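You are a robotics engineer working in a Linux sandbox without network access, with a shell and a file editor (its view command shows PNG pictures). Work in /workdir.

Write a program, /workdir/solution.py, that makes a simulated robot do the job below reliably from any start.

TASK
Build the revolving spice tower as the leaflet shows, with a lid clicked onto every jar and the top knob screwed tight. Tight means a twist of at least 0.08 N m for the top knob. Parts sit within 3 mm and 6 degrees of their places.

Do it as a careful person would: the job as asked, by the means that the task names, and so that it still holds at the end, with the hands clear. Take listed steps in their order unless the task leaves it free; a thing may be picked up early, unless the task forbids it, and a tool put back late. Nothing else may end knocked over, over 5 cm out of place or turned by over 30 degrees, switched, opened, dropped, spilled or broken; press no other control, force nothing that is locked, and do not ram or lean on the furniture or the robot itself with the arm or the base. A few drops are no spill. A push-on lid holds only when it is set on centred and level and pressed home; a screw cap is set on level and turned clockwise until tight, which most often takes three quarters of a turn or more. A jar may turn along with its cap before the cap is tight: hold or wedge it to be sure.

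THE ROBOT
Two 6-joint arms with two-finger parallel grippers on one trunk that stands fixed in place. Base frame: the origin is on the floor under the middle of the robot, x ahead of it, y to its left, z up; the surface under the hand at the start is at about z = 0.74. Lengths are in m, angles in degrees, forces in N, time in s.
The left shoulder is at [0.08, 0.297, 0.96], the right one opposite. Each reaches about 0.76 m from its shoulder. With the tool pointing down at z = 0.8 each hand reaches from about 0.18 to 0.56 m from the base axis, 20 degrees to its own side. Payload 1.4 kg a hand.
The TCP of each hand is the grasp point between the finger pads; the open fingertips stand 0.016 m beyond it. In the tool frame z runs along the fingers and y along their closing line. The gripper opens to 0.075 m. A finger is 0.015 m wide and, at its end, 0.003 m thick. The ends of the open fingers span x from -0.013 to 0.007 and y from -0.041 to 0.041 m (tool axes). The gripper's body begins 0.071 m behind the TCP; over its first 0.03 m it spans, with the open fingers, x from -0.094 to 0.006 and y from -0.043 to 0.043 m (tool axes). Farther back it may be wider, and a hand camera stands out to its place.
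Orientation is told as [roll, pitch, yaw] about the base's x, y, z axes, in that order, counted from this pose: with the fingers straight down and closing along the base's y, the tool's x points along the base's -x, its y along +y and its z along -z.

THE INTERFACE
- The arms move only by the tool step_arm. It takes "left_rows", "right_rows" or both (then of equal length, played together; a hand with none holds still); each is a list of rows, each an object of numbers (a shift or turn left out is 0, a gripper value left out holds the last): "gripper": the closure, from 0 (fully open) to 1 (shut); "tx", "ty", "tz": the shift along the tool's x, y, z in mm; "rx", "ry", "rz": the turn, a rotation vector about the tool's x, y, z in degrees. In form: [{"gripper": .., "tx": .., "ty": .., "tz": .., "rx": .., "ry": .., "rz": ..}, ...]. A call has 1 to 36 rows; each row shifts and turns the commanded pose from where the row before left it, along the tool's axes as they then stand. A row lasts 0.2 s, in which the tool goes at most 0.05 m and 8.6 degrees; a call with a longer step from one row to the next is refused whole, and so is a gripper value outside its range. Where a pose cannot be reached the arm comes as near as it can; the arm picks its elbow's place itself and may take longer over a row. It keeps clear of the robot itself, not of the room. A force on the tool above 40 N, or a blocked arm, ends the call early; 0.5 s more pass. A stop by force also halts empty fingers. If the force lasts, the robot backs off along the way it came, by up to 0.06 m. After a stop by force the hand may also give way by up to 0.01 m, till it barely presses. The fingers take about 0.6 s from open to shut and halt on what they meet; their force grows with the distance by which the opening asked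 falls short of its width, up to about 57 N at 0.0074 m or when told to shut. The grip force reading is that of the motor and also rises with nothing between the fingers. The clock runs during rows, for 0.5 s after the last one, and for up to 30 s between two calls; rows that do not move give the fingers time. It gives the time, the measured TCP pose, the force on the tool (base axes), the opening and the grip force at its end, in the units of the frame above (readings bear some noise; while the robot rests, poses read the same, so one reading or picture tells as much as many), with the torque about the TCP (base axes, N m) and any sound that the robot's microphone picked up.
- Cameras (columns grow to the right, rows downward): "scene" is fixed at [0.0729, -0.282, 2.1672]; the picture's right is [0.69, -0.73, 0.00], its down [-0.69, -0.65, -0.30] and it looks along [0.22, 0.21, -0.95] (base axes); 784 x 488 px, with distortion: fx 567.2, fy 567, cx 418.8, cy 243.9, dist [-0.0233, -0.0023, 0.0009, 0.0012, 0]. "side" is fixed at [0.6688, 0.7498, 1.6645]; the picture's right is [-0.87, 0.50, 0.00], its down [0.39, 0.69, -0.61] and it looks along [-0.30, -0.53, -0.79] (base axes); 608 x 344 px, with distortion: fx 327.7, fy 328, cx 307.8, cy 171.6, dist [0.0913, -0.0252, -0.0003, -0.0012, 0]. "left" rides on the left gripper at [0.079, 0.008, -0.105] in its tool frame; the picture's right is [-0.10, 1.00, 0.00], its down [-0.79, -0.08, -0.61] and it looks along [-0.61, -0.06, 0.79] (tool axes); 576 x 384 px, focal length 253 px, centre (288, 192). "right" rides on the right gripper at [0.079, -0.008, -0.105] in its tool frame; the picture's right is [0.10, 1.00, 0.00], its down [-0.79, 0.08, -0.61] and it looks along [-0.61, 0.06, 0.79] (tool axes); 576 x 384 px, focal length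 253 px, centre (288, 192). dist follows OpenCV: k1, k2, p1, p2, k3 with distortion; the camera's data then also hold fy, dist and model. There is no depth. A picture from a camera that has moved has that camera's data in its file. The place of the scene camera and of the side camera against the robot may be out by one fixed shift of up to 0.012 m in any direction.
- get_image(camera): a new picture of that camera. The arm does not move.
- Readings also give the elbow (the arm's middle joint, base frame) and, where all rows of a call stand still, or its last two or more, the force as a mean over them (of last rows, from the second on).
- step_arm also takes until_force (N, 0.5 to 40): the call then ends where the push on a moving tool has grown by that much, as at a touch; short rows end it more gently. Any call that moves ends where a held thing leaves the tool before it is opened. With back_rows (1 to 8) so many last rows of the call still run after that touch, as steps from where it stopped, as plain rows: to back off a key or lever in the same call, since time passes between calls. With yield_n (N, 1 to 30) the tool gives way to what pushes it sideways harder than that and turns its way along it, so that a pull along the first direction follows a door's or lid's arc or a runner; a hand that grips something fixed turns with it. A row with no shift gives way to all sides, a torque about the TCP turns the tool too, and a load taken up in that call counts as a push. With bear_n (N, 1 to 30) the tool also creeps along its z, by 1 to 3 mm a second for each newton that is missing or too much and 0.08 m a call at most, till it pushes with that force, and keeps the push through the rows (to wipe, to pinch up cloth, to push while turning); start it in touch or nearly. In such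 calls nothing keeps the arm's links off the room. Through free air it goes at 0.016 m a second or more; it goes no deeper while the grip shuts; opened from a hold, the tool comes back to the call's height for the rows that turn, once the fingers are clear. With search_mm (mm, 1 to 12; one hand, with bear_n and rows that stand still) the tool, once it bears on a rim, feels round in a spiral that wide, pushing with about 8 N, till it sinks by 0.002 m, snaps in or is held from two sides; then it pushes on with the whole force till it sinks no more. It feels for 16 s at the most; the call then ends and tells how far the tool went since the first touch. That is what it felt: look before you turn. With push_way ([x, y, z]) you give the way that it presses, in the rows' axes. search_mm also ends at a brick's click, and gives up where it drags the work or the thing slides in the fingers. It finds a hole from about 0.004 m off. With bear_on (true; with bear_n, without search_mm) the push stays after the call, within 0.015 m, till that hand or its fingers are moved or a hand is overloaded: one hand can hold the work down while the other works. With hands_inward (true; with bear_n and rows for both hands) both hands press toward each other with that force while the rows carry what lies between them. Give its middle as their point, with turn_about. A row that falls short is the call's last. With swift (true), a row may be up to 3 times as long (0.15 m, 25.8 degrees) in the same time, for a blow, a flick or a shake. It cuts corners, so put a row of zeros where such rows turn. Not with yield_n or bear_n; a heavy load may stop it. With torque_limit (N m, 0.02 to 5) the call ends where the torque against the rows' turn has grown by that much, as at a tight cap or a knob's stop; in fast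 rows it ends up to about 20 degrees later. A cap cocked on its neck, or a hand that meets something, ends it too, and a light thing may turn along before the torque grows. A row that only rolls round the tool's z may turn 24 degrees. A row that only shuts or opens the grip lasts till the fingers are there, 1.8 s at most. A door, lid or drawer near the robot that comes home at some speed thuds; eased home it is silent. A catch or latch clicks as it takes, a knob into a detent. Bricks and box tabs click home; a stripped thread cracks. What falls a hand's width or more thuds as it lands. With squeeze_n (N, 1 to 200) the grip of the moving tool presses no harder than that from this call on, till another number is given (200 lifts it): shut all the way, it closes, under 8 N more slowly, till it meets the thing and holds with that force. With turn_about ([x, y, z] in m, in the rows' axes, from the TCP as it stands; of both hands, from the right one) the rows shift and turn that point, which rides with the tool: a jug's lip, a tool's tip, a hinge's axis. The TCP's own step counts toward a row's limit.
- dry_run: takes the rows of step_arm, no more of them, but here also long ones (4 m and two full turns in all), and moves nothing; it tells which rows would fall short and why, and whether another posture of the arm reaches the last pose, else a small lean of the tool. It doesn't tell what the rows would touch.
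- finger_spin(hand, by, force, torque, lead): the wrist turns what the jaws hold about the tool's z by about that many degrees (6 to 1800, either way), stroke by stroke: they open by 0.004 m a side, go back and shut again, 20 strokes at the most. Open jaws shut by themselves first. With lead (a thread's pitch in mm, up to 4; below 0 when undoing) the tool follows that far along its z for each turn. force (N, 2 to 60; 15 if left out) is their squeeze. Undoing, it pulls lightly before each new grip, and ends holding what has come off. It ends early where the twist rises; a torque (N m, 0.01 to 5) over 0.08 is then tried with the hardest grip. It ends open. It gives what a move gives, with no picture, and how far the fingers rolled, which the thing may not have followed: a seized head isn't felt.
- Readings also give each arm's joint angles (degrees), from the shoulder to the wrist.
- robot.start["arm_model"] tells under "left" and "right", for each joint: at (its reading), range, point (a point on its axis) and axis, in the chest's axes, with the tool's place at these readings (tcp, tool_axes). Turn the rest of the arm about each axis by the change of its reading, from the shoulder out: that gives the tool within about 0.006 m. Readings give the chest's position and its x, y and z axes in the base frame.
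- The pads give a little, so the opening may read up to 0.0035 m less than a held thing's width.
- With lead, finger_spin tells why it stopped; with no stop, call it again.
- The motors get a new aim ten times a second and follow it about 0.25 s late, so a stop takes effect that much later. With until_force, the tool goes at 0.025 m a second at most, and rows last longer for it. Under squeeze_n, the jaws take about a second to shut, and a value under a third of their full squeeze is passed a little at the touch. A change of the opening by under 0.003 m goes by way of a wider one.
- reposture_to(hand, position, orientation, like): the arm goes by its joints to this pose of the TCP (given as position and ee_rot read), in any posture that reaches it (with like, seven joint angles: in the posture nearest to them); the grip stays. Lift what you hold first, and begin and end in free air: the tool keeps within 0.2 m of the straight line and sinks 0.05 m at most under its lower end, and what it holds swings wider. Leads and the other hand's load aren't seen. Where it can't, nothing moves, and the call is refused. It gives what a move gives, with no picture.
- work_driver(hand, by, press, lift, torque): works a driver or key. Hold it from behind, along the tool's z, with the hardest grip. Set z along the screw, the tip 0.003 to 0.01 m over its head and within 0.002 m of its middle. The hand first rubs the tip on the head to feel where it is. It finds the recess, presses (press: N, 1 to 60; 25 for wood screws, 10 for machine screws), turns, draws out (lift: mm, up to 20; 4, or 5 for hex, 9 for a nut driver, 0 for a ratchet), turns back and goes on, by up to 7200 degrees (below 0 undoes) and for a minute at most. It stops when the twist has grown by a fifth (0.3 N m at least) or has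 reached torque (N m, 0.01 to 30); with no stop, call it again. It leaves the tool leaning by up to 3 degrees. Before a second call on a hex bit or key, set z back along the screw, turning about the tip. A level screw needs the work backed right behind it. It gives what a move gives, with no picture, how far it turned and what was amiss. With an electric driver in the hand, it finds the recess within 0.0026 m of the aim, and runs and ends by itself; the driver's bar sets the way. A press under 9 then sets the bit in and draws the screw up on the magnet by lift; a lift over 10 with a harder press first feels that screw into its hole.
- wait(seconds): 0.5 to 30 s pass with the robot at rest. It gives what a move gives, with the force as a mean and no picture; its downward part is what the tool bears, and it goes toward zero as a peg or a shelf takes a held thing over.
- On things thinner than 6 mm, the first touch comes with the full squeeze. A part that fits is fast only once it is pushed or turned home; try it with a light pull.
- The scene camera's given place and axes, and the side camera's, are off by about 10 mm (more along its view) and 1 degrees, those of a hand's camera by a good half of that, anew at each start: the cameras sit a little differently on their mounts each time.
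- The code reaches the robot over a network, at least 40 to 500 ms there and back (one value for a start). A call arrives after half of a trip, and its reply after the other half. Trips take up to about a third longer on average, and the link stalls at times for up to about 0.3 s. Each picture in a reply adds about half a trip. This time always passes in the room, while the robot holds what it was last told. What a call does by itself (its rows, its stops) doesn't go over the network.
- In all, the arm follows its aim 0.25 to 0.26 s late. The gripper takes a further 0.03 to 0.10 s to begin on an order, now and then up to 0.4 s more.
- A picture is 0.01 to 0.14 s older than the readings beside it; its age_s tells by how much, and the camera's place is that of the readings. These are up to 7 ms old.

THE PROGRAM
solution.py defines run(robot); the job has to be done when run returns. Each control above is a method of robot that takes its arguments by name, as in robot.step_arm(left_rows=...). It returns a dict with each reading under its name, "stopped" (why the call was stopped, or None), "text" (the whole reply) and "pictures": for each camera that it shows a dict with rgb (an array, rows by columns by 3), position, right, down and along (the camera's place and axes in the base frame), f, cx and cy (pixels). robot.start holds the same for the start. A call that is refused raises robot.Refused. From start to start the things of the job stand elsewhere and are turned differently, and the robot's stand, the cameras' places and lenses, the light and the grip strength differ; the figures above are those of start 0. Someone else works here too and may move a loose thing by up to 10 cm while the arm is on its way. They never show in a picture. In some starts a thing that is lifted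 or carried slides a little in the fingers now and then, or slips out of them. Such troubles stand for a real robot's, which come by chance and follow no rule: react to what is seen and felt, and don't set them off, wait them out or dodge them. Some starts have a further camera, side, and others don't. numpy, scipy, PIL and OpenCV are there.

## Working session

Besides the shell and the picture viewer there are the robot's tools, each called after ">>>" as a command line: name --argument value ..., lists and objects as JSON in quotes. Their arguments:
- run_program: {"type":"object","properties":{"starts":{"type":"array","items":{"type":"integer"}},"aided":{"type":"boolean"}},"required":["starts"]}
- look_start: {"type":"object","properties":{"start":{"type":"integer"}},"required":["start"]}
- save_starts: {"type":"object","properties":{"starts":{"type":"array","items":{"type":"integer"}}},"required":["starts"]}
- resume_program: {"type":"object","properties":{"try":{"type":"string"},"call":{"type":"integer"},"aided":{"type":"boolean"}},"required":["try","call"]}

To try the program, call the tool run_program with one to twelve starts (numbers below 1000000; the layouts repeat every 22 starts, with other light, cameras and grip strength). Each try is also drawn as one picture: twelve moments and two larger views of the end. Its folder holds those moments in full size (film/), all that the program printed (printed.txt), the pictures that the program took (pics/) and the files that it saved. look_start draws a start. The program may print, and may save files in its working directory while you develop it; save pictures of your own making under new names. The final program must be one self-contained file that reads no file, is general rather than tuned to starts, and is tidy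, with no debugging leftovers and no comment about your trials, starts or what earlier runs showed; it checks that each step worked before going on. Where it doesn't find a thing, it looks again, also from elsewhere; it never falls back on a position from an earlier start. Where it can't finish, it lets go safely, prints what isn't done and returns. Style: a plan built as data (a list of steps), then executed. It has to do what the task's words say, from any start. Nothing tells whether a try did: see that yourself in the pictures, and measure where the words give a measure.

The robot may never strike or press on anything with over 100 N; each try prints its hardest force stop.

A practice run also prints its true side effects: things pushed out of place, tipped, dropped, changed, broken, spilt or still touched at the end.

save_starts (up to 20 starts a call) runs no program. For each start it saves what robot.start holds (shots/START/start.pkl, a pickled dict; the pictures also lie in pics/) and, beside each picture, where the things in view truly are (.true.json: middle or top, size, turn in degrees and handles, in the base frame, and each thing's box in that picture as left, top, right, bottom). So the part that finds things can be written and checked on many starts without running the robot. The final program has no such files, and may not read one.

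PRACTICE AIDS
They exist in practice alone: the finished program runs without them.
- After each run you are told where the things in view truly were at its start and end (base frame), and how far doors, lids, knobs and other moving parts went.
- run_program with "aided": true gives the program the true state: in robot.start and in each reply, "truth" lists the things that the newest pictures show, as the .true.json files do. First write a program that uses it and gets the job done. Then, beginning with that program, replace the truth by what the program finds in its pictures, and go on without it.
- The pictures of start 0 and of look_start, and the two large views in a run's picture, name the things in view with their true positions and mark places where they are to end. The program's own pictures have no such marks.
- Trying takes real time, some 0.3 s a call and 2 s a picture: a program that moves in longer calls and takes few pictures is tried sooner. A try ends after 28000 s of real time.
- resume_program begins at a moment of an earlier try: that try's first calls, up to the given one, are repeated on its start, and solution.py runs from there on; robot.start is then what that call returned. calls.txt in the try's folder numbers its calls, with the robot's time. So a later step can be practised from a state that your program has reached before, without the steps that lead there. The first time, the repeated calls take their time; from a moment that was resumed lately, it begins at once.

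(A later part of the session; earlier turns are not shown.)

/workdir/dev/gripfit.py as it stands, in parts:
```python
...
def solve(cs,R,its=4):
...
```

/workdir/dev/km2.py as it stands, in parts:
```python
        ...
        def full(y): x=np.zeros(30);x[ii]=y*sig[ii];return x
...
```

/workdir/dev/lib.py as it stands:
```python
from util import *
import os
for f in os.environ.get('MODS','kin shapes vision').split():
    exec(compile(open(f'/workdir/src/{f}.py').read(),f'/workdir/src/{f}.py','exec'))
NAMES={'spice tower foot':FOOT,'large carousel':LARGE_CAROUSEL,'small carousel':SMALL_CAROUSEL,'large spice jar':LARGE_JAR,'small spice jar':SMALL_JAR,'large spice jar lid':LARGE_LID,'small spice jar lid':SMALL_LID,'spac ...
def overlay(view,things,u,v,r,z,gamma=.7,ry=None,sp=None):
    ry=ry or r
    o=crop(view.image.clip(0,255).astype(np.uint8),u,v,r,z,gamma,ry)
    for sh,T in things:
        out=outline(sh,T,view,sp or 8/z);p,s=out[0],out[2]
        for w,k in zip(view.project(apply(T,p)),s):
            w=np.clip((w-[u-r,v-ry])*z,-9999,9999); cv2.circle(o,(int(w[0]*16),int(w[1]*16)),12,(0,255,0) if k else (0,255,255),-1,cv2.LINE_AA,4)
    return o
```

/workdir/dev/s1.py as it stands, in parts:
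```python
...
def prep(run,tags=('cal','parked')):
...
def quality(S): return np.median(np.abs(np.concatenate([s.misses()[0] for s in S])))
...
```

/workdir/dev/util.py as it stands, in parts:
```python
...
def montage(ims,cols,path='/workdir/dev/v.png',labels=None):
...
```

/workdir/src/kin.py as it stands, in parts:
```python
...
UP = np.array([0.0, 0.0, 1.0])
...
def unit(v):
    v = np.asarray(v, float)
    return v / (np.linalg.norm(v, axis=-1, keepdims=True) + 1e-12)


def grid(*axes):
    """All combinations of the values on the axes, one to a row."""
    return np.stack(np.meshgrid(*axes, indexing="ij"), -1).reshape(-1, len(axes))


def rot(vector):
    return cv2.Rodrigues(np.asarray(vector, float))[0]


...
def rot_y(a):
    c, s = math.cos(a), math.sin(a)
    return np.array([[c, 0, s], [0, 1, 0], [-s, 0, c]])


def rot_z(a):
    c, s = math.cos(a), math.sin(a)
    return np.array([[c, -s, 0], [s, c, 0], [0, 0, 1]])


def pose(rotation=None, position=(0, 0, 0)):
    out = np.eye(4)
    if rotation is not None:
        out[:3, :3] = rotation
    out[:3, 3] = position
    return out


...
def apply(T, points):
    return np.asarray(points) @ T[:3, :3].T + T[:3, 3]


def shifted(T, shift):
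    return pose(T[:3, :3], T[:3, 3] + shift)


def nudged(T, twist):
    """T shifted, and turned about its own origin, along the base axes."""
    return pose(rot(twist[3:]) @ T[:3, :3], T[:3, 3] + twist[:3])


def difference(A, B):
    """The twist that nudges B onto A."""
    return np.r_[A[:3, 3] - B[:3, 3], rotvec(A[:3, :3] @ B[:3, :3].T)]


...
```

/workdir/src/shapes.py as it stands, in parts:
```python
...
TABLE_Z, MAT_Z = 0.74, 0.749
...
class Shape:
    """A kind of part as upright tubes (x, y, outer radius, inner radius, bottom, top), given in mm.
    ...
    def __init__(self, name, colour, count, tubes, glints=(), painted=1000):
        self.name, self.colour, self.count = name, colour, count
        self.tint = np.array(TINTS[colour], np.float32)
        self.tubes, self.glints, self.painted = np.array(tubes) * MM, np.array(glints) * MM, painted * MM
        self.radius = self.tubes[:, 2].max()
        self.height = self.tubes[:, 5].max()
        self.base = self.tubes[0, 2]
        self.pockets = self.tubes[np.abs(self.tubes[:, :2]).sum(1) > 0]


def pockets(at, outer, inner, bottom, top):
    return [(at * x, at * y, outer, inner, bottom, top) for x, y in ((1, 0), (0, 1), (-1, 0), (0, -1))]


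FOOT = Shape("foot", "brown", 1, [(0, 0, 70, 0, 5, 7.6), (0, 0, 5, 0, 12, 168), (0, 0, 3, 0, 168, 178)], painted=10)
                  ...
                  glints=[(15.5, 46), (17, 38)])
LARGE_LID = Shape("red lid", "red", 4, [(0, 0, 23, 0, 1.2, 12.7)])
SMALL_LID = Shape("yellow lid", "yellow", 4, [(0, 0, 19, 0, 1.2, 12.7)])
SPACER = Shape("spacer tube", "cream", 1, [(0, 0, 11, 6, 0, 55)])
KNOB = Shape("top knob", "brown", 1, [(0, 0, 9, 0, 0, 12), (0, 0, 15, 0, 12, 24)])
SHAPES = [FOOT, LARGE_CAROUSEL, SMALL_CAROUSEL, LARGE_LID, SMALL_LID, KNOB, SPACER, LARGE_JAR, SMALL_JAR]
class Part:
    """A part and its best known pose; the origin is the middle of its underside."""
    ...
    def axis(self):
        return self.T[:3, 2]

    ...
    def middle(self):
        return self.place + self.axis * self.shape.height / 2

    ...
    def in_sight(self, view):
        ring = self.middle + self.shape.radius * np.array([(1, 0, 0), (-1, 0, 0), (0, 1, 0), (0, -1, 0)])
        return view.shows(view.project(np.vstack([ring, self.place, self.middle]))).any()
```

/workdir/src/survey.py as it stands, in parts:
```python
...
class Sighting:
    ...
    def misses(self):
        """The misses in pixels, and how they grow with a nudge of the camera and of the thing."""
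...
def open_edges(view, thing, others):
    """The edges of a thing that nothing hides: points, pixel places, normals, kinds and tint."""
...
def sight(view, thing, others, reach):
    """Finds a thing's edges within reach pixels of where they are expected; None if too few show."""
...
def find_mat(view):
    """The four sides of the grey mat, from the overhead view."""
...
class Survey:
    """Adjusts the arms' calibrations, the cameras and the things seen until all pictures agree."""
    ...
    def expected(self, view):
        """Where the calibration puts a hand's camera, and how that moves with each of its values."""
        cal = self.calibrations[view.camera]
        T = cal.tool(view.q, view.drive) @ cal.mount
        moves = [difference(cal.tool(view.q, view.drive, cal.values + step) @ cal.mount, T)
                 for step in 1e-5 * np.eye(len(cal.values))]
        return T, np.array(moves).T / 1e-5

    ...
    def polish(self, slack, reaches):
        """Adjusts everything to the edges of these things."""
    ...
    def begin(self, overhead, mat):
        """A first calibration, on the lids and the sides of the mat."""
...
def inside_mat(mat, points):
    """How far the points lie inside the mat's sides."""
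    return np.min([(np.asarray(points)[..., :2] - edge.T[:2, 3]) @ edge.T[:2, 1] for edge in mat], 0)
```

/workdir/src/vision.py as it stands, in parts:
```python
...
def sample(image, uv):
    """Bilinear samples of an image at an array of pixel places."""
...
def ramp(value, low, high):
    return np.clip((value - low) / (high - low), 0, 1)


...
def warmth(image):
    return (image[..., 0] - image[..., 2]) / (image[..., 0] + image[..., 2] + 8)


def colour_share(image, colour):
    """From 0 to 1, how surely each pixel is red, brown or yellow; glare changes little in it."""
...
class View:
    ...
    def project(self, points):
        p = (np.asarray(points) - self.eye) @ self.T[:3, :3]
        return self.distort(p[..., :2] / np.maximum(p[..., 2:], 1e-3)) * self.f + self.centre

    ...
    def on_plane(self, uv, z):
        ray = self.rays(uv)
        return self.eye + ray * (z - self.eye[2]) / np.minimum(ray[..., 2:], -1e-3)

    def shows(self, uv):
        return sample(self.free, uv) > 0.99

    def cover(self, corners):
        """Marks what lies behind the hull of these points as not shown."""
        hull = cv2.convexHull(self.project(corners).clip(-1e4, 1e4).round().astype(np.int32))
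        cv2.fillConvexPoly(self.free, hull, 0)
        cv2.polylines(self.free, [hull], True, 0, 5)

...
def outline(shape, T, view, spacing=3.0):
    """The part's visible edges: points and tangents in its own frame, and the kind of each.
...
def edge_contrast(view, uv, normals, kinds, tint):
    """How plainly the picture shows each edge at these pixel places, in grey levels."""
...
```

```bash
cd /workdir/dev && cat > s2.py <<'E'
from s1 import *
from scipy.optimize import least_squares
def truth_frame(d,parts):
    A=np.array([t['centre'][:2] for t in d['start']['truth']]);N=[NAMES[t['name']] for t in d['start']['truth']]
    B=np.array([p.middle[:2] for p in parts]);same=np.array([[n is p.shape for p in parts] for n in N]);best=None
    for i,j in zip(*np.nonzero(same)):
        if np.linalg.norm(B[j]-A[i])>.06: continue
        x=np.r_[B[j]-A[i],0];mv=lambda x:(A-[.45,0])@rot_z(x[2])[:2,:2].T+[.45,0]+x[:2]
        f=lambda x:np.r_[np.minimum((np.linalg.norm(mv(x)[:,None]-B,axis=2)+~same).min(1),.02),x[2]*.01]*1e3
        r=least_squares(f,x,loss='soft_l1',x_scale=.001)
        if best is None or r.cost<best.cost:best=r
    x=best.x;R=rot_z(x[2]);return pose(R,np.r_[x[:2]+[.45,0],0]-R@[.45,0,0])
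def dims(acc,S,maxd=.33):
    for seen in S:
        p=seen.thing;v=seen.view
        if not isinstance(p,Part) or np.linalg.norm(v.eye-p.middle)>maxd: continue
        P=outline(p.shape,p.T,v)[0];tags=outline.tags[np.linalg.norm(seen.points[:,None]-P,axis=2).argmin(1)]
        r,_,Jo=seen.misses();g=Jo[:,:3]@p.T[:3,:3]
        for pt,gi,ri,tag in zip(seen.points,g,r,tags):
            tb=p.shape.tubes[max(tag,0)//10];pk=abs(tb[:2]).sum()>0
            acc.setdefault((p.shape.name,20+tag%10 if pk else tag),[]).append([gi[:2]@unit(pt[:2]-tb[:2]),gi[2]*(tag%10!=4),gi[:2]@unit(tb[:2]),-ri])
def show_dims(acc):
  last=None
  for k,a in sorted(acc.items()):
    a=np.array(a)
    if len(a)<40: continue
    x=least_squares(lambda x:np.r_[a[:,:3]@x*1e-3-a[:,3],x*.01],np.zeros(3),loss='cauchy',f_scale=.3)
    print(('\n'+k[0]+':') if k[0]!=last else '',f'[{k[1]} n{len(a)}',*x.x.round(1)[:3 if abs(x.x[2])>.01 else 2],f'e{np.median(abs(x.fun)):.2f}]',end='');last=k[0]
  print()
if __name__=='__main__':
  acc={};ims=[];keep=[]
  for s in (9,1,6,3):
    d,views,cals=prep(f'004_start{s}',None)
    main=[v for v in views if v.tag in('cal','parked')];sc=[v for v in views if v.camera=='scene'][0]
    mat=find_mat(sc);sv=Survey(main,cals);S=sv.begin(sc,mat)
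    lids=list({x.thing for x in S if isinstance(x.thing,Part)});W=truth_frame(d,lids)
    slack={e:(1,1,FIRM,FIRM,FIRM,1) for e in mat};slack.update({l:(1,1,FIRM,FIRM,FIRM,FIRM) if l.axis[2]>.99999 else (1,1,1,1,1,FIRM) for l in lids})
    for t in d['start']['truth']:
        if t['tilt']==0 and 'lid' not in t['name']:
            slack[Part(NAMES[t['name']],W@pose(rot_z(np.radians(t['yaw']+45)),[*t['centre'][:2],t['foot_top_z'][0]]))]=(1,1,FIRM,FIRM,FIRM,1 if 'carou' in t['name'] else FIRM)
    sv.polish(slack,(5,4,3))
    for v in views:
        if v not in main: v.T=sv.expected(v)[0]
    sv.views=views;S=sv.polish(slack,(5,4,3,2.5));print(s,quality(S));dims(acc,S)
    keep.append((sv,slack,mat))
    for h,c in cals.items(): print(np.degrees(c.values[6:18]).round(2),(c.values[24:]*1e3).round(1),(np.std([difference(v.T,sv.expected(v)[0]) for v in views if v.camera==h],0)*1e3).round(1))
  show_dims(acc)
  for sh in(FOOT,LARGE_CAROUSEL,SMALL_CAROUSEL,LARGE_JAR,SMALL_JAR,SPACER):
        c=sorted([(np.linalg.norm(v.eye-p.middle),id(v),v,p) for sv,sl,_ in keep for v in sv.views for p in sl if getattr(p,'shape',0) is sh and v.shows(v.project(apply(p.T,outline(sh,p.T,v)[0]))).mean()>.9 and unit(v.eye-p.place)[2]<.9],key=lambda c:c[0])
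        for dd,_,v,p in c[:2]:
            uv=v.project(apply(p.T,outline(sh,p.T,v)[0]));r=np.ptp(uv,axis=0).max()/2+6
            ims.append(overlay(v,[(sh,p.T)],*(uv.max(0)+uv.min(0))/2,r,210/r))
  montage(ims,4)
E
time python3 s2.py
```

```text
9 0.400065370329736
[0.   0.04 0.01 0.15 0.86 0.55 0.12 0.06 0.02 0.1  0.08 0.16] [ 1.  -0.2 -0.7] [0.4 0.4 0.3 1.1 1.5 1.6]
[-0.    0.02  0.03  0.14  0.78  0.27  0.21  0.03  0.02  0.08  0.07  0.12] [ 0.5 -0.3 -0.4] [0.5 0.4 0.3 0.8 1.6 1.8]
1 0.4376359323297695
[0.01 0.05 0.03 0.15 0.9  0.36 0.18 0.04 0.02 0.05 0.09 0.12] [ 0.1 -0.3 -1.5] [0.3 0.4 0.4 1.1 1.9 2.1]
[0.   0.05 0.04 0.23 0.84 0.3  0.15 0.03 0.02 0.12 0.08 0.12] [ 0.4 -0.4 -0.1] [0.3 0.4 0.2 1.2 1.5 1.8]
6 0.3780439047339524
[0.01 0.06 0.02 0.27 0.73 0.42 0.14 0.03 0.02 0.05 0.08 0.14] [ 1.   0.  -0.7] [0.4 0.4 0.3 1.1 1.3 2.1]
[-0.    0.05  0.02  0.19  0.86  0.23  0.13  0.03  0.02  0.12  0.07  0.11] [ 0.9  0.  -0.7] [0.3 0.3 0.2 1.2 0.8 1.6]
3 0.4196246047293274
[-0.    0.04  0.01  0.24  0.77  0.57  0.17  0.05  0.02  0.09  0.07  0.14] [ 1.1  0.2 -1. ] [0.3 0.3 0.2 0.8 1.5 1.4]
[0.   0.05 0.01 0.07 0.84 0.63 0.18 0.03 0.02 0.1  0.07 0.17] [ 0.7 -0.2 -2.2] [0.3 0.4 0.2 0.9 1.1 1.1]

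foot: [0 n1688 -0.2 0.6 e0.23] [1 n619 -0.1 -0.9 e0.30] [10 n153 -0.2 -0.1 e0.83] [11 n63 -1.3 -2.0 e1.06] [14 n1101 0.5 0.0 e0.58] [20 n184 0.1 0.2 e0.58] [21 n121 -0.2 -0.4 e0.66] [24 n69 -0.1 0.0 e0.42]
large carousel: [0 n955 -0.0 -0.5 e0.32] [1 n462 -0.1 0.6 e0.21] [10 n208 1.1 0.0 e0.31] [11 n112 0.6 -0.1 e0.35] [12 n121 0.3 0.3 e0.22] [14 n99 0.7 0.0 e0.67] [20 n1982 0.1 1.4 0.8 e0.42] [21 n936 -0.2 0.1 1.0 e0.36] [22 n1878 -0.1 -0.3 0.8 e0.44] [23 n975 -0.1 -0.2 0.9 e0.28] [24 n124 -0.2 -0.0 0.8 e0.55]
large jar: [-2 n652 -0.2 -0.4 e0.25] [-1 n1195 -0.4 0.1 e0.18] [1 n778 0.2 1.5 e0.20] [4 n578 0.1 0.0 e0.21]
red lid: [0 n1345 0.1 -0.1 e0.15] [1 n592 -0.2 -0.1 e0.28] [4 n99 -0.0 0.0 e0.20]
small carousel: [0 n440 0.2 -0.7 e0.32] [1 n187 0.1 2.9 e0.31] [10 n134 0.8 -0.1 e0.28] [11 n81 -0.1 -1.6 e0.51] [12 n73 0.5 0.0 e0.15] [14 n169 0.1 0.0 e0.73] [20 n1009 0.2 1.6 0.2 e0.33] [21 n466 0.1 -0.2 0.2 e0.49] [22 n944 -0.3 0.1 0.1 e0.38] [23 n463 -0.0 -0.8 0.3 e0.42] [24 n63 -0.1 0.0 0.4 e0.67]
small jar: [-2 n390 -0.2 -0.5 e0.24] [-1 n701 -0.4 0.1 e0.22] [1 n486 0.1 1.7 e0.26] [4 n319 0.0 0.0 e0.27]
spacer tube: [0 n241 -0.0 0.2 e0.19] [1 n100 0.2 1.6 e0.24] [2 n153 0.2 -1.0 e0.18] [4 n150 0.2 0.0 e0.20]
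yellow lid: [0 n570 0.1 -0.1 e0.14] [1 n240 -0.1 0.1 e0.28] [4 n53 -0.1 0.0 e0.28]
real	0m51.894s
user	0m51.023s
sys	0m1.167s
```

View /workdir/dev/v.png

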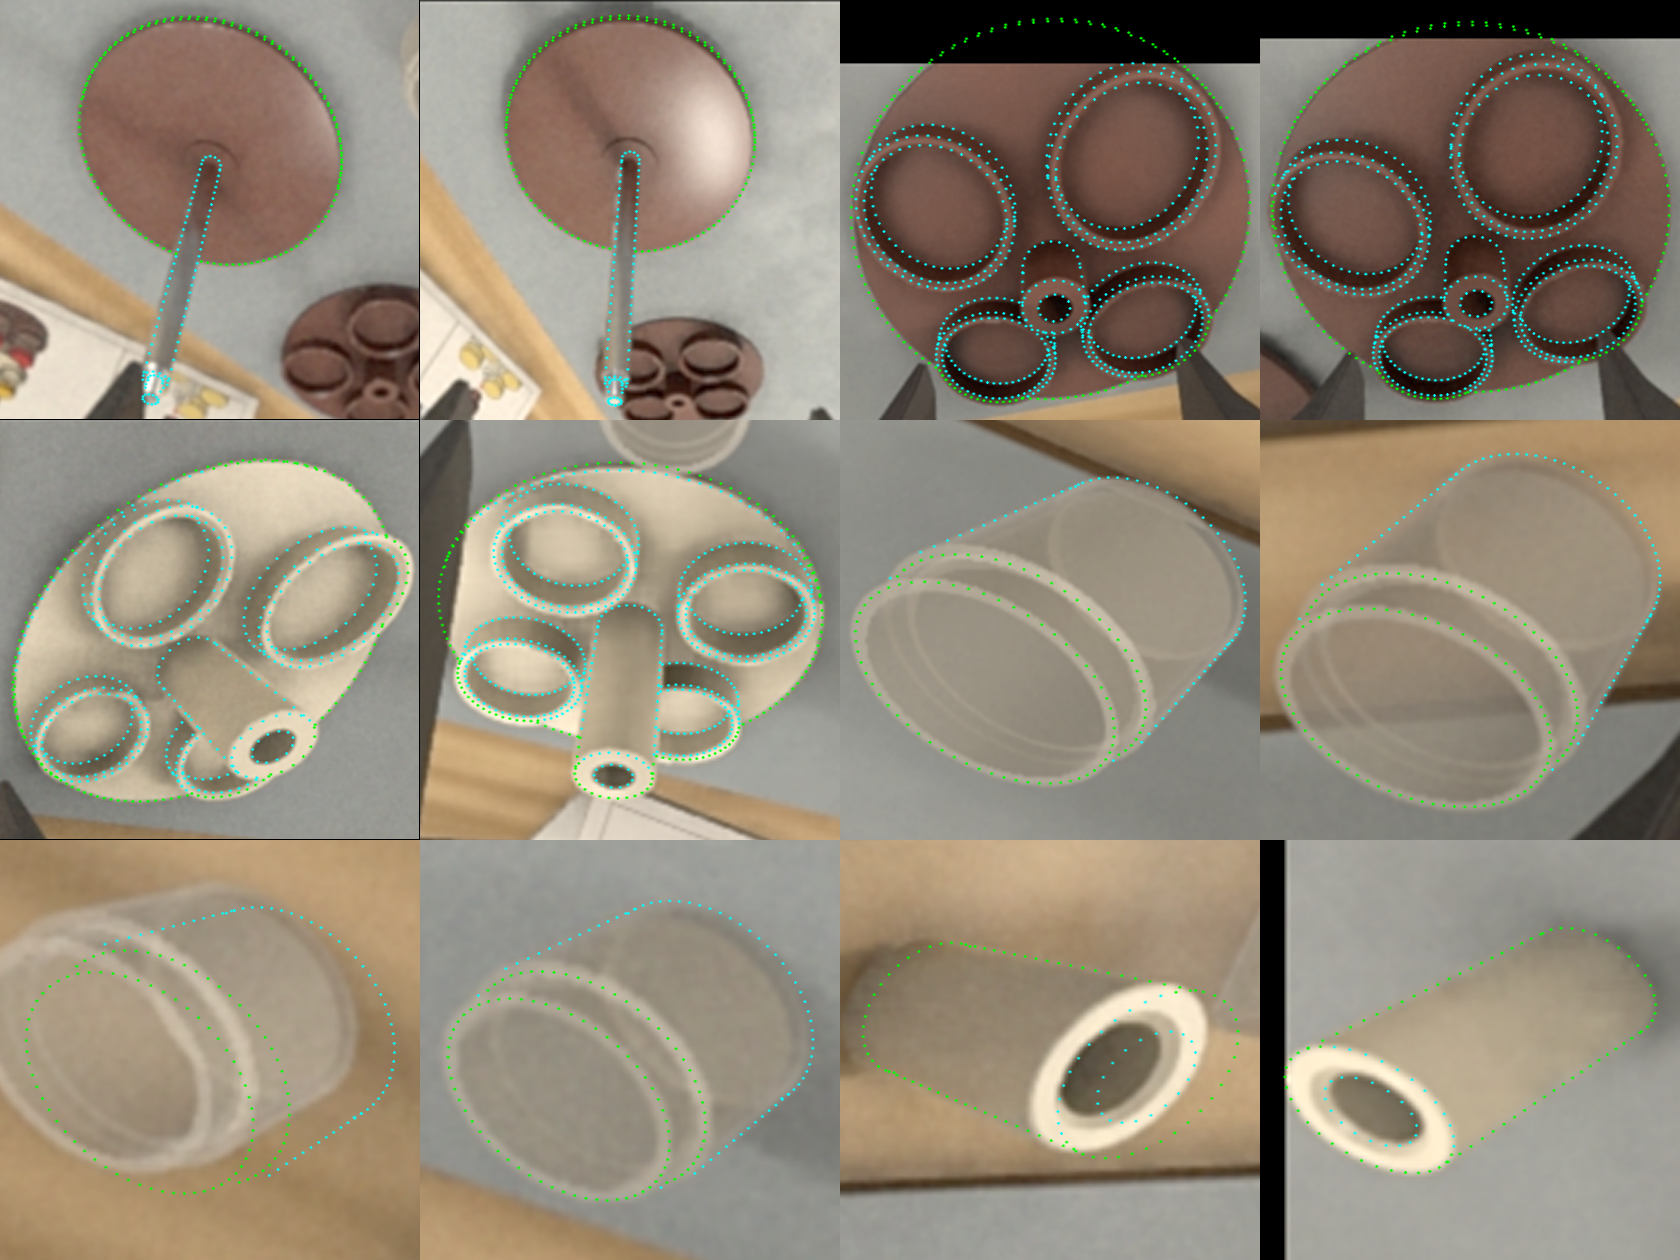

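```bash
cd /workdir && python3 - <<'E'
p='/workdir/src/shapes.py';s=open(p).read()
a=s.index('FOOT = ');b=s.index('LARGE_LID =')
s=s[:a]+'''FOOT = Shape("foot", "brown", 1, [(0, 0, 70, 0, 4.3, 8), (0, 0, 5.2, 0, 10, 168), (0, 0, 3, 0, 168, 178)], painted=9)
LARGE_CAROUSEL = Shape("large carousel", "brown", 1,
                       [(0, 0, 73, 0, 0.6, 3.7), (0, 0, 12, 5.8, 3.7, 30)] + pockets(46, 25.6, 23, 3.7, 15))
SMALL_CAROUSEL = Shape("small carousel", "cream", 1,
                       [(0, 0, 65, 0, 2, 3.7), (0, 0, 12, 5.9, 3.7, 62)] + pockets(42, 21.6, 19, 3.7, 15))
LARGE_JAR = Shape("large jar", "glass", 4, [(0, 0, 22, 0, 1.3, 46.5), (0, 0, 20, 18.2, 46.5, 55)],
                  glints=[(19.1, 55), (20.8, 46.6)])
SMALL_JAR = Shape("small jar", "glass", 4, [(0, 0, 18, 0, 1.3, 37.5), (0, 0, 16, 14.2, 37.5, 46)],
                  glints=[(15.1, 46), (16.8, 37.6)])
'''+s[b:]
s=s.replace("[(0, 0, 11, 6, 0, 55)]","[(0, 0, 11, 6.2, 1.3, 55)]")
open(p,'w').write(s)
p='/workdir/dev/s2.py';s=open(p).read()
s=s.replace("    for h,c in cals.items(): print(np","    print([(i,v.camera,v.tag,round(q,1),(v.drive/STIFFNESS*57).round(1).tolist()) for i,v in enumerate(views) if (q:=quality([x for x in S if x.view is v]).item())>.6])\n    for h,c in []: print(np")
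open(p,'w').write(s)
E
cd dev; python3 s2.py
```

```text
9 0.3216310717212986
[(47, 'right', 'small carousel', 0.7, [-0.1, -0.0, 0.6, -0.6, -0.2, 0.1])]
1 0.36842489044834936
[(27, 'left', 'large spice jar lid', 1.0, [0.0, 2.3, -1.5, 1.6, 0.7, 0.5]), (46, 'right', 'spice tower foot', 0.9, [0.1, 0.6, 0.7, 0.1, 0.1, -0.0]), (48, 'right', 'small carousel', 0.8, [-0.2, 1.9, -3.5, 2.1, -0.2, -0.3])]
6 0.292174454893934
[]
3 0.3501205090868358Traceback (most recent call last):
  File "/workdir/dev/s2.py", line 46, in <module>
    print([(i,v.camera,v.tag,round(q,1),(v.drive/STIFFNESS*57).round(1).tolist()) for i,v in enumerate(views) if (q:=quality([x for x in S if x.view is v]).item())>.6])
                                                                                                                     ~~~~~~~^^^^^^^^^^^^^^^^^^^^^^^^^^^^^^^
  File "/workdir/dev/s1.py", line 22, in quality
    def quality(S): return np.median(np.abs(np.concatenate([s.misses()[0] for s in S])))
                                            ~~~~~~~~~~~~~~^^^^^^^^^^^^^^^^^^^^^^^^^^^^
ValueError: need at least one array to concatenate
```

```bash
cd /workdir && cat > src/finder.py <<'E'

# ---------------------------------------------------------------- finding the parts


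class Site:
    """The table, the mat on it and the leaflet that stands behind the mat."""

    def __init__(self, overhead, mat):
        self.mat = mat
        self.middle = np.mean([edge.T[:3, 3] for edge in mat], 0)
        self.xs = self.middle[0] + np.arange(-0.3, 0.42, 0.004)
        self.ys = self.middle[1] + np.arange(-0.68, 0.68, 0.004)
        self.floor = grid(self.xs, self.ys, [TABLE_Z]).reshape(len(self.xs), len(self.ys), 3)
        uv = overhead.project(self.floor)
        colours, shown = sample(overhead.image, uv), overhead.shows(uv)
        wood = self.opened((warmth(colours) > 0.25) & shown, 3)
        fronts = [(self.xs[column.argmax()], y) for column, y in zip(wood.T, self.ys) if column.any()]
        self.front = self.straight_run(np.array(fronts))
        bare = ~wood & shown
        across = bare[len(self.xs) // 4:len(self.xs) * 3 // 4].mean(0) > 0.9
        self.sides = (max(self.ys[across & (self.ys < self.middle[1] - 0.42)], default=self.ys[0]),
                      min(self.ys[across & (self.ys > self.middle[1] + 0.42)], default=self.ys[-1]))
        paper = self.opened(bare & (self.floor[..., 0] > self.middle[0]) & (inside_mat(mat, self.floor) < -0.01)
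                            & (np.abs(self.floor[..., 1] - self.middle[1]) < 0.4), 5)
        self.leaflet = self.tent(np.array([(self.xs[c.argmax()], y) for c, y in zip(paper.T, self.ys) if c.any()]))
        self.floor[..., 2] = self.ground(self.floor)

    @staticmethod
    def opened(mask, size):
        return cv2.morphologyEx(mask.astype(np.uint8), cv2.MORPH_OPEN, np.ones((size, size))) > 0

    @staticmethod
    def straight_run(points):
        """The two ends of the straight line on which most of the points lie."""
        best = np.zeros(len(points), bool)
        for a, b in zip(points[::3], points[len(points) // 3::3]):
            way = unit(b - a)
            near = np.abs((points - a) @ (way[1], -way[0])) < 0.006
            best = max(best, near, key=np.sum)
        y = points[best, 1]
        y = max(np.split(y, np.nonzero(np.diff(y) > 0.03)[0] + 1), key=len)[[0, -1]]
        return np.stack([np.polyval(np.polyfit(points[best, 1], points[best, 0], 1), y), y], 1)

    def tent(self, near_side):
        """The leaflet's frame (x backward from the middle of its lower edge) and half its width."""
        if len(near_side) < 30:
            return pose(None, (*self.middle[:2] + (0.2, 0), TABLE_Z)), 0.2
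        a, b = self.straight_run(near_side)
        return pose(rot_z(math.atan2(a[0] - b[0], b[1] - a[1])), (*(a + b) / 2, TABLE_Z)), np.linalg.norm(b - a) / 2 + 0.005

    def cover_leaflet(self, view):
        T, half = self.leaflet
        corners = apply(T, [(x, y, z) for x, z in LEAFLET_PROFILE for y in np.linspace(-half, half, 9)])
        ahead = (corners - view.eye) @ view.T[:3, 2] > 0.02
        if ahead.sum() > 2:
            view.cover(corners[ahead])

    def ground(self, points):
        return np.where(inside_mat(self.mat, points) > 0, MAT_Z, TABLE_Z)

    def inside_table(self, points):
        x, y = points[..., 0], points[..., 1]
        (x0, y0), (x1, y1) = self.front
        return np.minimum(x - x0 - (y - y0) * (x1 - x0) / (y1 - y0), np.minimum(y - self.sides[0], self.sides[1] - y))

    def off_mat(self, point):
        """The level direction that leads from the mat to a point near its edge."""
        depths = np.array([inside_mat([edge], point) for edge in self.mat])
        return -unit((np.maximum(-depths, 0) + 1e-6 * (depths == depths.min())) @ [e.T[:3, 1] for e in self.mat])

    def resting(self, shape, middle, rotation):
        """The pose in which a part so turned rests with its middle over this place."""
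        a = np.linspace(0, 2 * np.pi, 72, endpoint=False)
        rims = np.vstack([np.stack([r * np.cos(a), r * np.sin(a), z + 0 * a], 1) for r, z in
                          ((shape.base, 0), (shape.base, shape.tubes[0, 5]), (shape.crown, shape.height))])
        T = pose(rotation, (*middle[:2], 0) - rotation[:, 2] * shape.height / 2)
        points = apply(T, rims)
        return shifted(T, UP * (self.ground(points) - points[:, 2]).max())

    def postures(self, shape, middle):
        """The ways in which a part may rest about here: standing, astride the mat's edge or on its side."""
        depth, out = inside_mat(self.mat, middle), self.off_mat(middle)
        spins = [rot_z(a) for a in np.radians(np.arange(0, 90, 5) if len(shape.pockets) else [0])]
        levels = [MAT_Z] * int(depth > -0.02) + [TABLE_Z] * int(depth < 0.02 - shape.base)
        poses = [pose(spin, (*middle[:2], z)) for z in levels for spin in spins]
        if -shape.base - 0.025 < depth < 0.015:
            for span in (1.05, 1.35, 1.8):
                tilt = math.asin(min((MAT_Z - TABLE_Z) / (span * shape.base), 0.5))
                R = rot(np.cross(UP, out) * tilt)
                place = middle[:2] - R[:2, 2] * shape.height / 2
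                poses += [pose(R @ spin, (*place, TABLE_Z + shape.base * math.sin(tilt))) for spin in spins]
        if shape.height > shape.radius:
            for heading in np.radians(np.arange(0, 180 if shape is SPACER else 360, 12)):
                R = rot_z(heading) @ rot_y(math.pi / 2)
                poses += [pose(R, (*middle[:2], z + shape.radius) - R[:, 2] * shape.height / 2) for z in levels]
        return poses

    def slack(self, part):
        """Stands a part exactly upright where it must be, and tells how its pose is still free."""
        spin = 1 if len(part.shape.pockets) else FIRM
        depth = inside_mat(self.mat, part.place)
        if part.axis[2] > math.cos(0.003 / part.shape.base) and not -part.shape.base + 0.004 < depth < -0.002:
            part.T = pose(upright(part.T)[:3, :3], (*part.middle[:2], MAT_Z if depth > -0.003 else TABLE_Z))
            return 1, 1, FIRM, FIRM, FIRM, spin
        return 1, 1, 0.002, 0.1, 0.1, 0.1

    def share(self, view, colour):
        """For each pixel: how surely it shows a part of this colour, and whether that can be told there."""
        if colour not in ("glass", "cream"):
            return colour_share(view.image, colour), view.free
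        rows, columns = view.free.shape
        coarse = view.on_plane(grid(np.arange(0.5, rows, 2), np.arange(0.5, columns, 2))[:, ::-1], MAT_Z - 0.004)
        on_mat, on_table = (cv2.resize(d.reshape(rows // 2, -1).astype(np.float32), (columns, rows))
                            for d in (inside_mat(self.mat, coarse), self.inside_table(coarse)))
        mat, wood = (on_mat > 0.006) & (view.free > 0), (on_mat < -0.008) & (on_table > 0.004) & (view.free > 0)
        soft = cv2.GaussianBlur(view.image, (0, 0), 1.2)
        share = ramp(warmth(soft), 0.29, 0.22)
        if mat.sum() > 100:
            usual = np.median(soft[mat], 0)
            paler = np.maximum(ramp(warmth(soft) - warmth(usual), 0.015, 0.04), ramp(soft[..., 0] / usual[0], 1.3, 1.6))
            share = np.where(mat, paler, share)
        return share, (mat | wood).astype(np.float32)


LEAFLET_PROFILE = ((-0.005, 0), (0.12, 0.26), (0.25, 0))


def upright(T):
    """T turned the shortest way, about its origin, till its z axis points up."""
    lean = np.cross(T[:3, 2], UP)
    return nudged(T, np.r_[0, 0, 0, unit(lean) * math.atan2(np.linalg.norm(lean), T[2, 2])])


def match(part, views, others, shifts=np.zeros((1, 3))):
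    """From 0 to 1, how plainly the views show the part when it is moved by each of the shifts."""
    total, weight = np.zeros(len(shifts)), 1e-9
    for view in views:
        points, _, normals, kinds, tint = open_edges(view, part, others)
        if len(points) < 8:
            continue
        some = slice(None, None, len(points) // 120 + 1)
        normals, kinds = normals[some], kinds[some]
        uv = view.project(apply(part.T, points[some]) + shifts[:, None])
        contrast = edge_contrast(view, uv, normals, kinds, tint)
        crease = kinds == CREASE
        contrast[:, crease] -= edge_contrast(view, uv[:, crease], normals[crease, ::-1] * (1, -1), kinds[crease], tint)
        total += np.tanh(contrast / 10).mean(1) * math.sqrt(len(points))
        weight += math.sqrt(len(points))
    return total / weight


def slide_to_match(part, views, others, shifts):
    scores = match(part, views, others, shifts)
    part.T = shifted(part.T, shifts[scores.argmax()])
    return scores.max()


def level_shifts(span, step):
    line = np.arange(-span, span + step / 2, step)
    return grid(line, line, [0])


def fit_pose(part, views, others, slack, reaches=(4, 3, 2.5)):
    """Nudges a part onto its edges in the views, by about slack at most; tells how plainly it shows."""
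    start, firmness = part.T, np.asarray(slack, float) ** -2
    for reach in reaches:
        H, g = np.diag(firmness), firmness * difference(part.T, start)
        for view in views:
            if seen := sight(view, part, others, reach):
                miss, _, J = seen.misses()
                weight = 1 / (1 + (4 * miss / reach) ** 2) / seen.noise ** 2
                H, g = H + J.T * weight @ J, g + J.T * weight @ miss
        part.T = nudged(part.T, -np.linalg.solve(H, g))
    return match(part, views, others)[0]


def best_views(views, place, count=5):
    showing = [view for view in views if view.shows(view.project(place[None]))[0]]
    return sorted(showing, key=lambda v: (v.camera != "scene") * np.linalg.norm(v.eye - place) / v.f[0])[:count]


def recognise(site, shape, place, views, others, span=0.014):
    """The best pose for a part of this shape about here, and how plainly it shows."""
    views = best_views(views, place)
    guesses = [Part(shape, T) for T in site.postures(shape, place)]
    scores = [slide_to_match(part, views, others, level_shifts(span, 0.002)) for part in guesses]
    results = []
    for k in np.argsort(scores)[-3:]:
        part = guesses[k]
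        fit_pose(part, views, others, site.slack(part))
        results.append((fit_pose(part, views, others, site.slack(part)), part))
    return max(results, key=lambda result: result[0])


def hull_points(part):
    a = np.linspace(0, 2 * np.pi, 16, endpoint=False)
    return [apply(part.T, np.vstack([np.stack([x + outer * np.cos(a), y + outer * np.sin(a), z + 0 * a], 1)
                                     for z in (bottom, top)])) for x, y, outer, _, bottom, top in part.shape.tubes]


def likely_places(site, shape, views, known):
    """Where the views agree on a patch of the shape's colour that no known part explains, best first."""
    total, weight = 0, 0.3
    spots = site.floor + UP * min(shape.height / 2, 0.02) * (shape.radius < 0.05)
    for view in views:
        view = copy.copy(view)
        view.free = view.free.copy()
        for corners in (c for part in known if part.in_sight(view) for c in hull_points(part)):
            view.cover(corners)
        share, sure = site.share(view, shape.colour)
        uv = view.project(spots)
        sure = sample(sure, uv) * unit(view.eye - spots)[..., 2] ** 4
        total, weight = total + sample(share, uv) * sure, weight + sure
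    width = min(shape.radius * 0.45, 0.02) / 0.004
    heat = cv2.GaussianBlur(total / weight * (site.inside_table(spots) > -0.01), (0, 0), width)
    peaks = (heat == cv2.dilate(heat, np.ones((9, 9)))) & (heat > 0.15)
    return list(spots[peaks][np.argsort(-heat[peaks])])


def overlap(a, b):
    return np.linalg.norm((a.middle - b.middle)[:2]) < (a.shape.radius + b.shape.radius) * 0.8


def find_parts(site, views, wanted, known=()):
    """Looks for one part of each shape in wanted, among the things that are not yet known."""
    found, wanted = [], list(wanted)
    for group in SEARCH_ORDER:
        shapes = [shape for shape in group if shape in wanted]
        if not shapes:
            continue
        others = [*known, *found]
        places = likely_places(site, shapes[0], views, others)[:sum(wanted.count(s) for s in shapes) + 3]
        results = [recognise(site, shape, place, views, others) for place in places for shape in shapes]
        for score, part in sorted(results, key=lambda result: -result[0]):
            if score > PLAIN and part.shape in wanted and not any(overlap(part, p) for p in [*known, *found]):
                part.score = score
                wanted.remove(part.shape)
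                found.append(part)
        find_parts.results += results
    return found


PLAIN = 0.3
SEARCH_ORDER = [(LARGE_LID,), (SMALL_LID,), (FOOT, LARGE_CAROUSEL), (SMALL_CAROUSEL,), (KNOB,),
                (SMALL_JAR, LARGE_JAR, SPACER)]
find_parts.results = []
E
sed -i 's/        self.base = self.tubes\[0, 2\]/        self.base, self.crown = self.tubes[0, 2], self.tubes[self.tubes[:, 5].argmax(), 2]/' src/shapes.py
cd dev && cat > s3.py <<'E'
import os;os.environ['MODS']='kin shapes vision calibration survey finder'
from s2 import *
runs=sorted(x.split('/')[-2] for x in glob.glob('/workdir/runs/005_*/data.pkl'))
if len(sys.argv)>1: runs=[r for r in runs if r.split('start')[1] in sys.argv[1:]]
ims=[];acc={}
for run in runs:
    t=time.time();d,views,cals=prep(run)
    mat=find_mat(views[0]);sv=Survey(views,cals);S=sv.begin(views[0],mat);site=Site(views[0],mat)
    for v in views: site.cover_leaflet(v)
    find_parts.results=[]
    parts=find_parts(site,views,[s for s in SHAPES for _ in range(s.count)])
    slack={e:(1,1,FIRM,FIRM,FIRM,1) for e in mat};slack.update({p:site.slack(p) for p in parts});S=sv.polish(slack,(4,3,2.5));dims(acc,S,.4)
    W=truth_frame(d,parts);bad=[];E=[]
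    for tr in d['start']['truth']:
        c=apply(W,tr['centre']);P=[p for p in parts if p.shape is NAMES[tr['name']]]
        p=min(P,key=lambda p:np.linalg.norm(p.middle-c)) if P else None
        e=(p.middle-c)*1e3 if p else np.full(3,999);dt=np.degrees(np.arccos(p.axis[2].clip(-1,1)))-tr['tilt'] if p else 0;E.append(e)
        if np.linalg.norm(e)>2.5 or abs(dt)>3: bad.append((tr['name'],tr['tilt'],e.round().tolist(),round(dt)))
    rival=max([(sc-min([p.score for p in parts if overlap(p,q)] or [0]),q.shape.name) for sc,q in find_parts.results if not any(overlap(p,q) and p.shape is q.shape for p in parts) and any(overlap(p,q) for p in parts)])
    ghost=max([(sc,q.shape.name) for sc,q in find_parts.results if not any(overlap(p,q) for p in parts)] or [(0,'')])
    low=min(parts,key=lambda p:p.score)
    print(run[4:],len(parts),'q%.2f'%quality(S),'low %.2f'%low.score,low.shape.name,'rival %.2f %s'%rival,'ghost %.2f %s'%ghost,'w%.3f'%(2*site.leaflet[1]),bad,round(time.time()-t),flush=True)
    for p in parts:
        if p.shape is KNOB:
            v=min([v for v in views if v.shows(v.project(p.middle[None]))[0]],key=lambda v:np.linalg.norm(v.eye-p.middle)*(1+unit(v.eye-p.middle)[2]**4));r=.03*v.f[0]/np.linalg.norm(v.eye-p.middle)*1.2
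            ims.append(overlay(v,[(KNOB,p.T)],*v.project(p.middle),r,120/r))
    pickle.dump((site.leaflet,[(v.T,v.camera) for v in views]),open('/tmp/leaf%s.pkl'%run[-2:],'wb'))
show_dims({k:a for k,a in acc.items() if 'knob' in k[0] or 'foot' in k[0]})
for k in (2,3,4,10,12,14): ims.append(cv2.resize(views[k].image*(.5+.5*views[k].free[...,None]),(240,160)))
montage(ims,6)
E
time python3 s3.py
```

```text
start22 16 q0.31 low 0.42 large jar rival 0.09 spacer tube ghost 0.41 small jar w0.208 [('large carousel', 0, [999, 999, 999], 0), ('large spice jar', 0, [121.0, -129.0, -10.0], 97), ('large spice jar', 0, [5.0, -83.0, 0.0], 0), ('large spice jar', 0, [-67.0, -279.0, -1.0], 97), ('large spice jar lid', 0, [999, 999, 999], 0), ('large spice jar lid', 0, [999, 999, 999], 0), ('large spice jar lid', 0, [999, 999, 999], 0), ('large spice jar lid', 0, [999, 999, 999], 0)] 26
start23 16 q0.31 low 0.36 top knob rival 0.01 spacer tube ghost 0.54 spacer tube w0.055 [('large carousel', 0, [999, 999, 999], 0), ('large spice jar', 91, [70.0, -143.0, 16.0], -91), ('large spice jar', 0, [47.0, -417.0, 10.0], 0), ('large spice jar', 0, [42.0, -293.0, 10.0], 0), ('small spice jar', 0, [-51.0, 188.0, -8.0], 88), ('small spice jar', 91, [0.0, 0.0, -3.0], -3), ('spacer tube', 0, [9.0, -1.0, 2.0], 22), ('large spice jar lid', 0, [999, 999, 999], 0), ('large spice jar lid', 13, [999, 999, 999], 0), ('large spice jar lid', 0, [999, 999, 999], 0), ('large spice jar lid', 0, [999, 999, 999], 0)] 21
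start24 21 q0.47 low 0.41 large carousel rival 0.01 small jar ghost 0.36 small jar w0.434 [('large carousel', 0, [-1.0, -4.0, 0.0], 0), ('large spice jar', 0, [1.0, 5.0, 1.0], 83), ('small spice jar', 0, [-1.0, -11.0, -12.0], 81), ('small spice jar', 0, [1.0, -9.0, -10.0], 83), ('small spice jar', 0, [5.0, -2.0, -4.0], 108), ('spacer tube', 0, [2.0, -1.0, 0.0], 6)] 31Traceback (most recent call last):
  File "/workdir/dev/s3.py", line 13, in <module>
    W=truth_frame(d,parts);bad=[];E=[]
  File "/workdir/dev/s2.py", line 12, in truth_frame
    x=best.x;R=rot_z(x[2]);return pose(R,np.r_[x[:2]+[.45,0],0]-R@[.45,0,0])
      ^^^^^^
AttributeError: 'NoneType' object has no attribute 'x'

real	1m31.055s
user	1m31.761s
sys	0m0.380s
```

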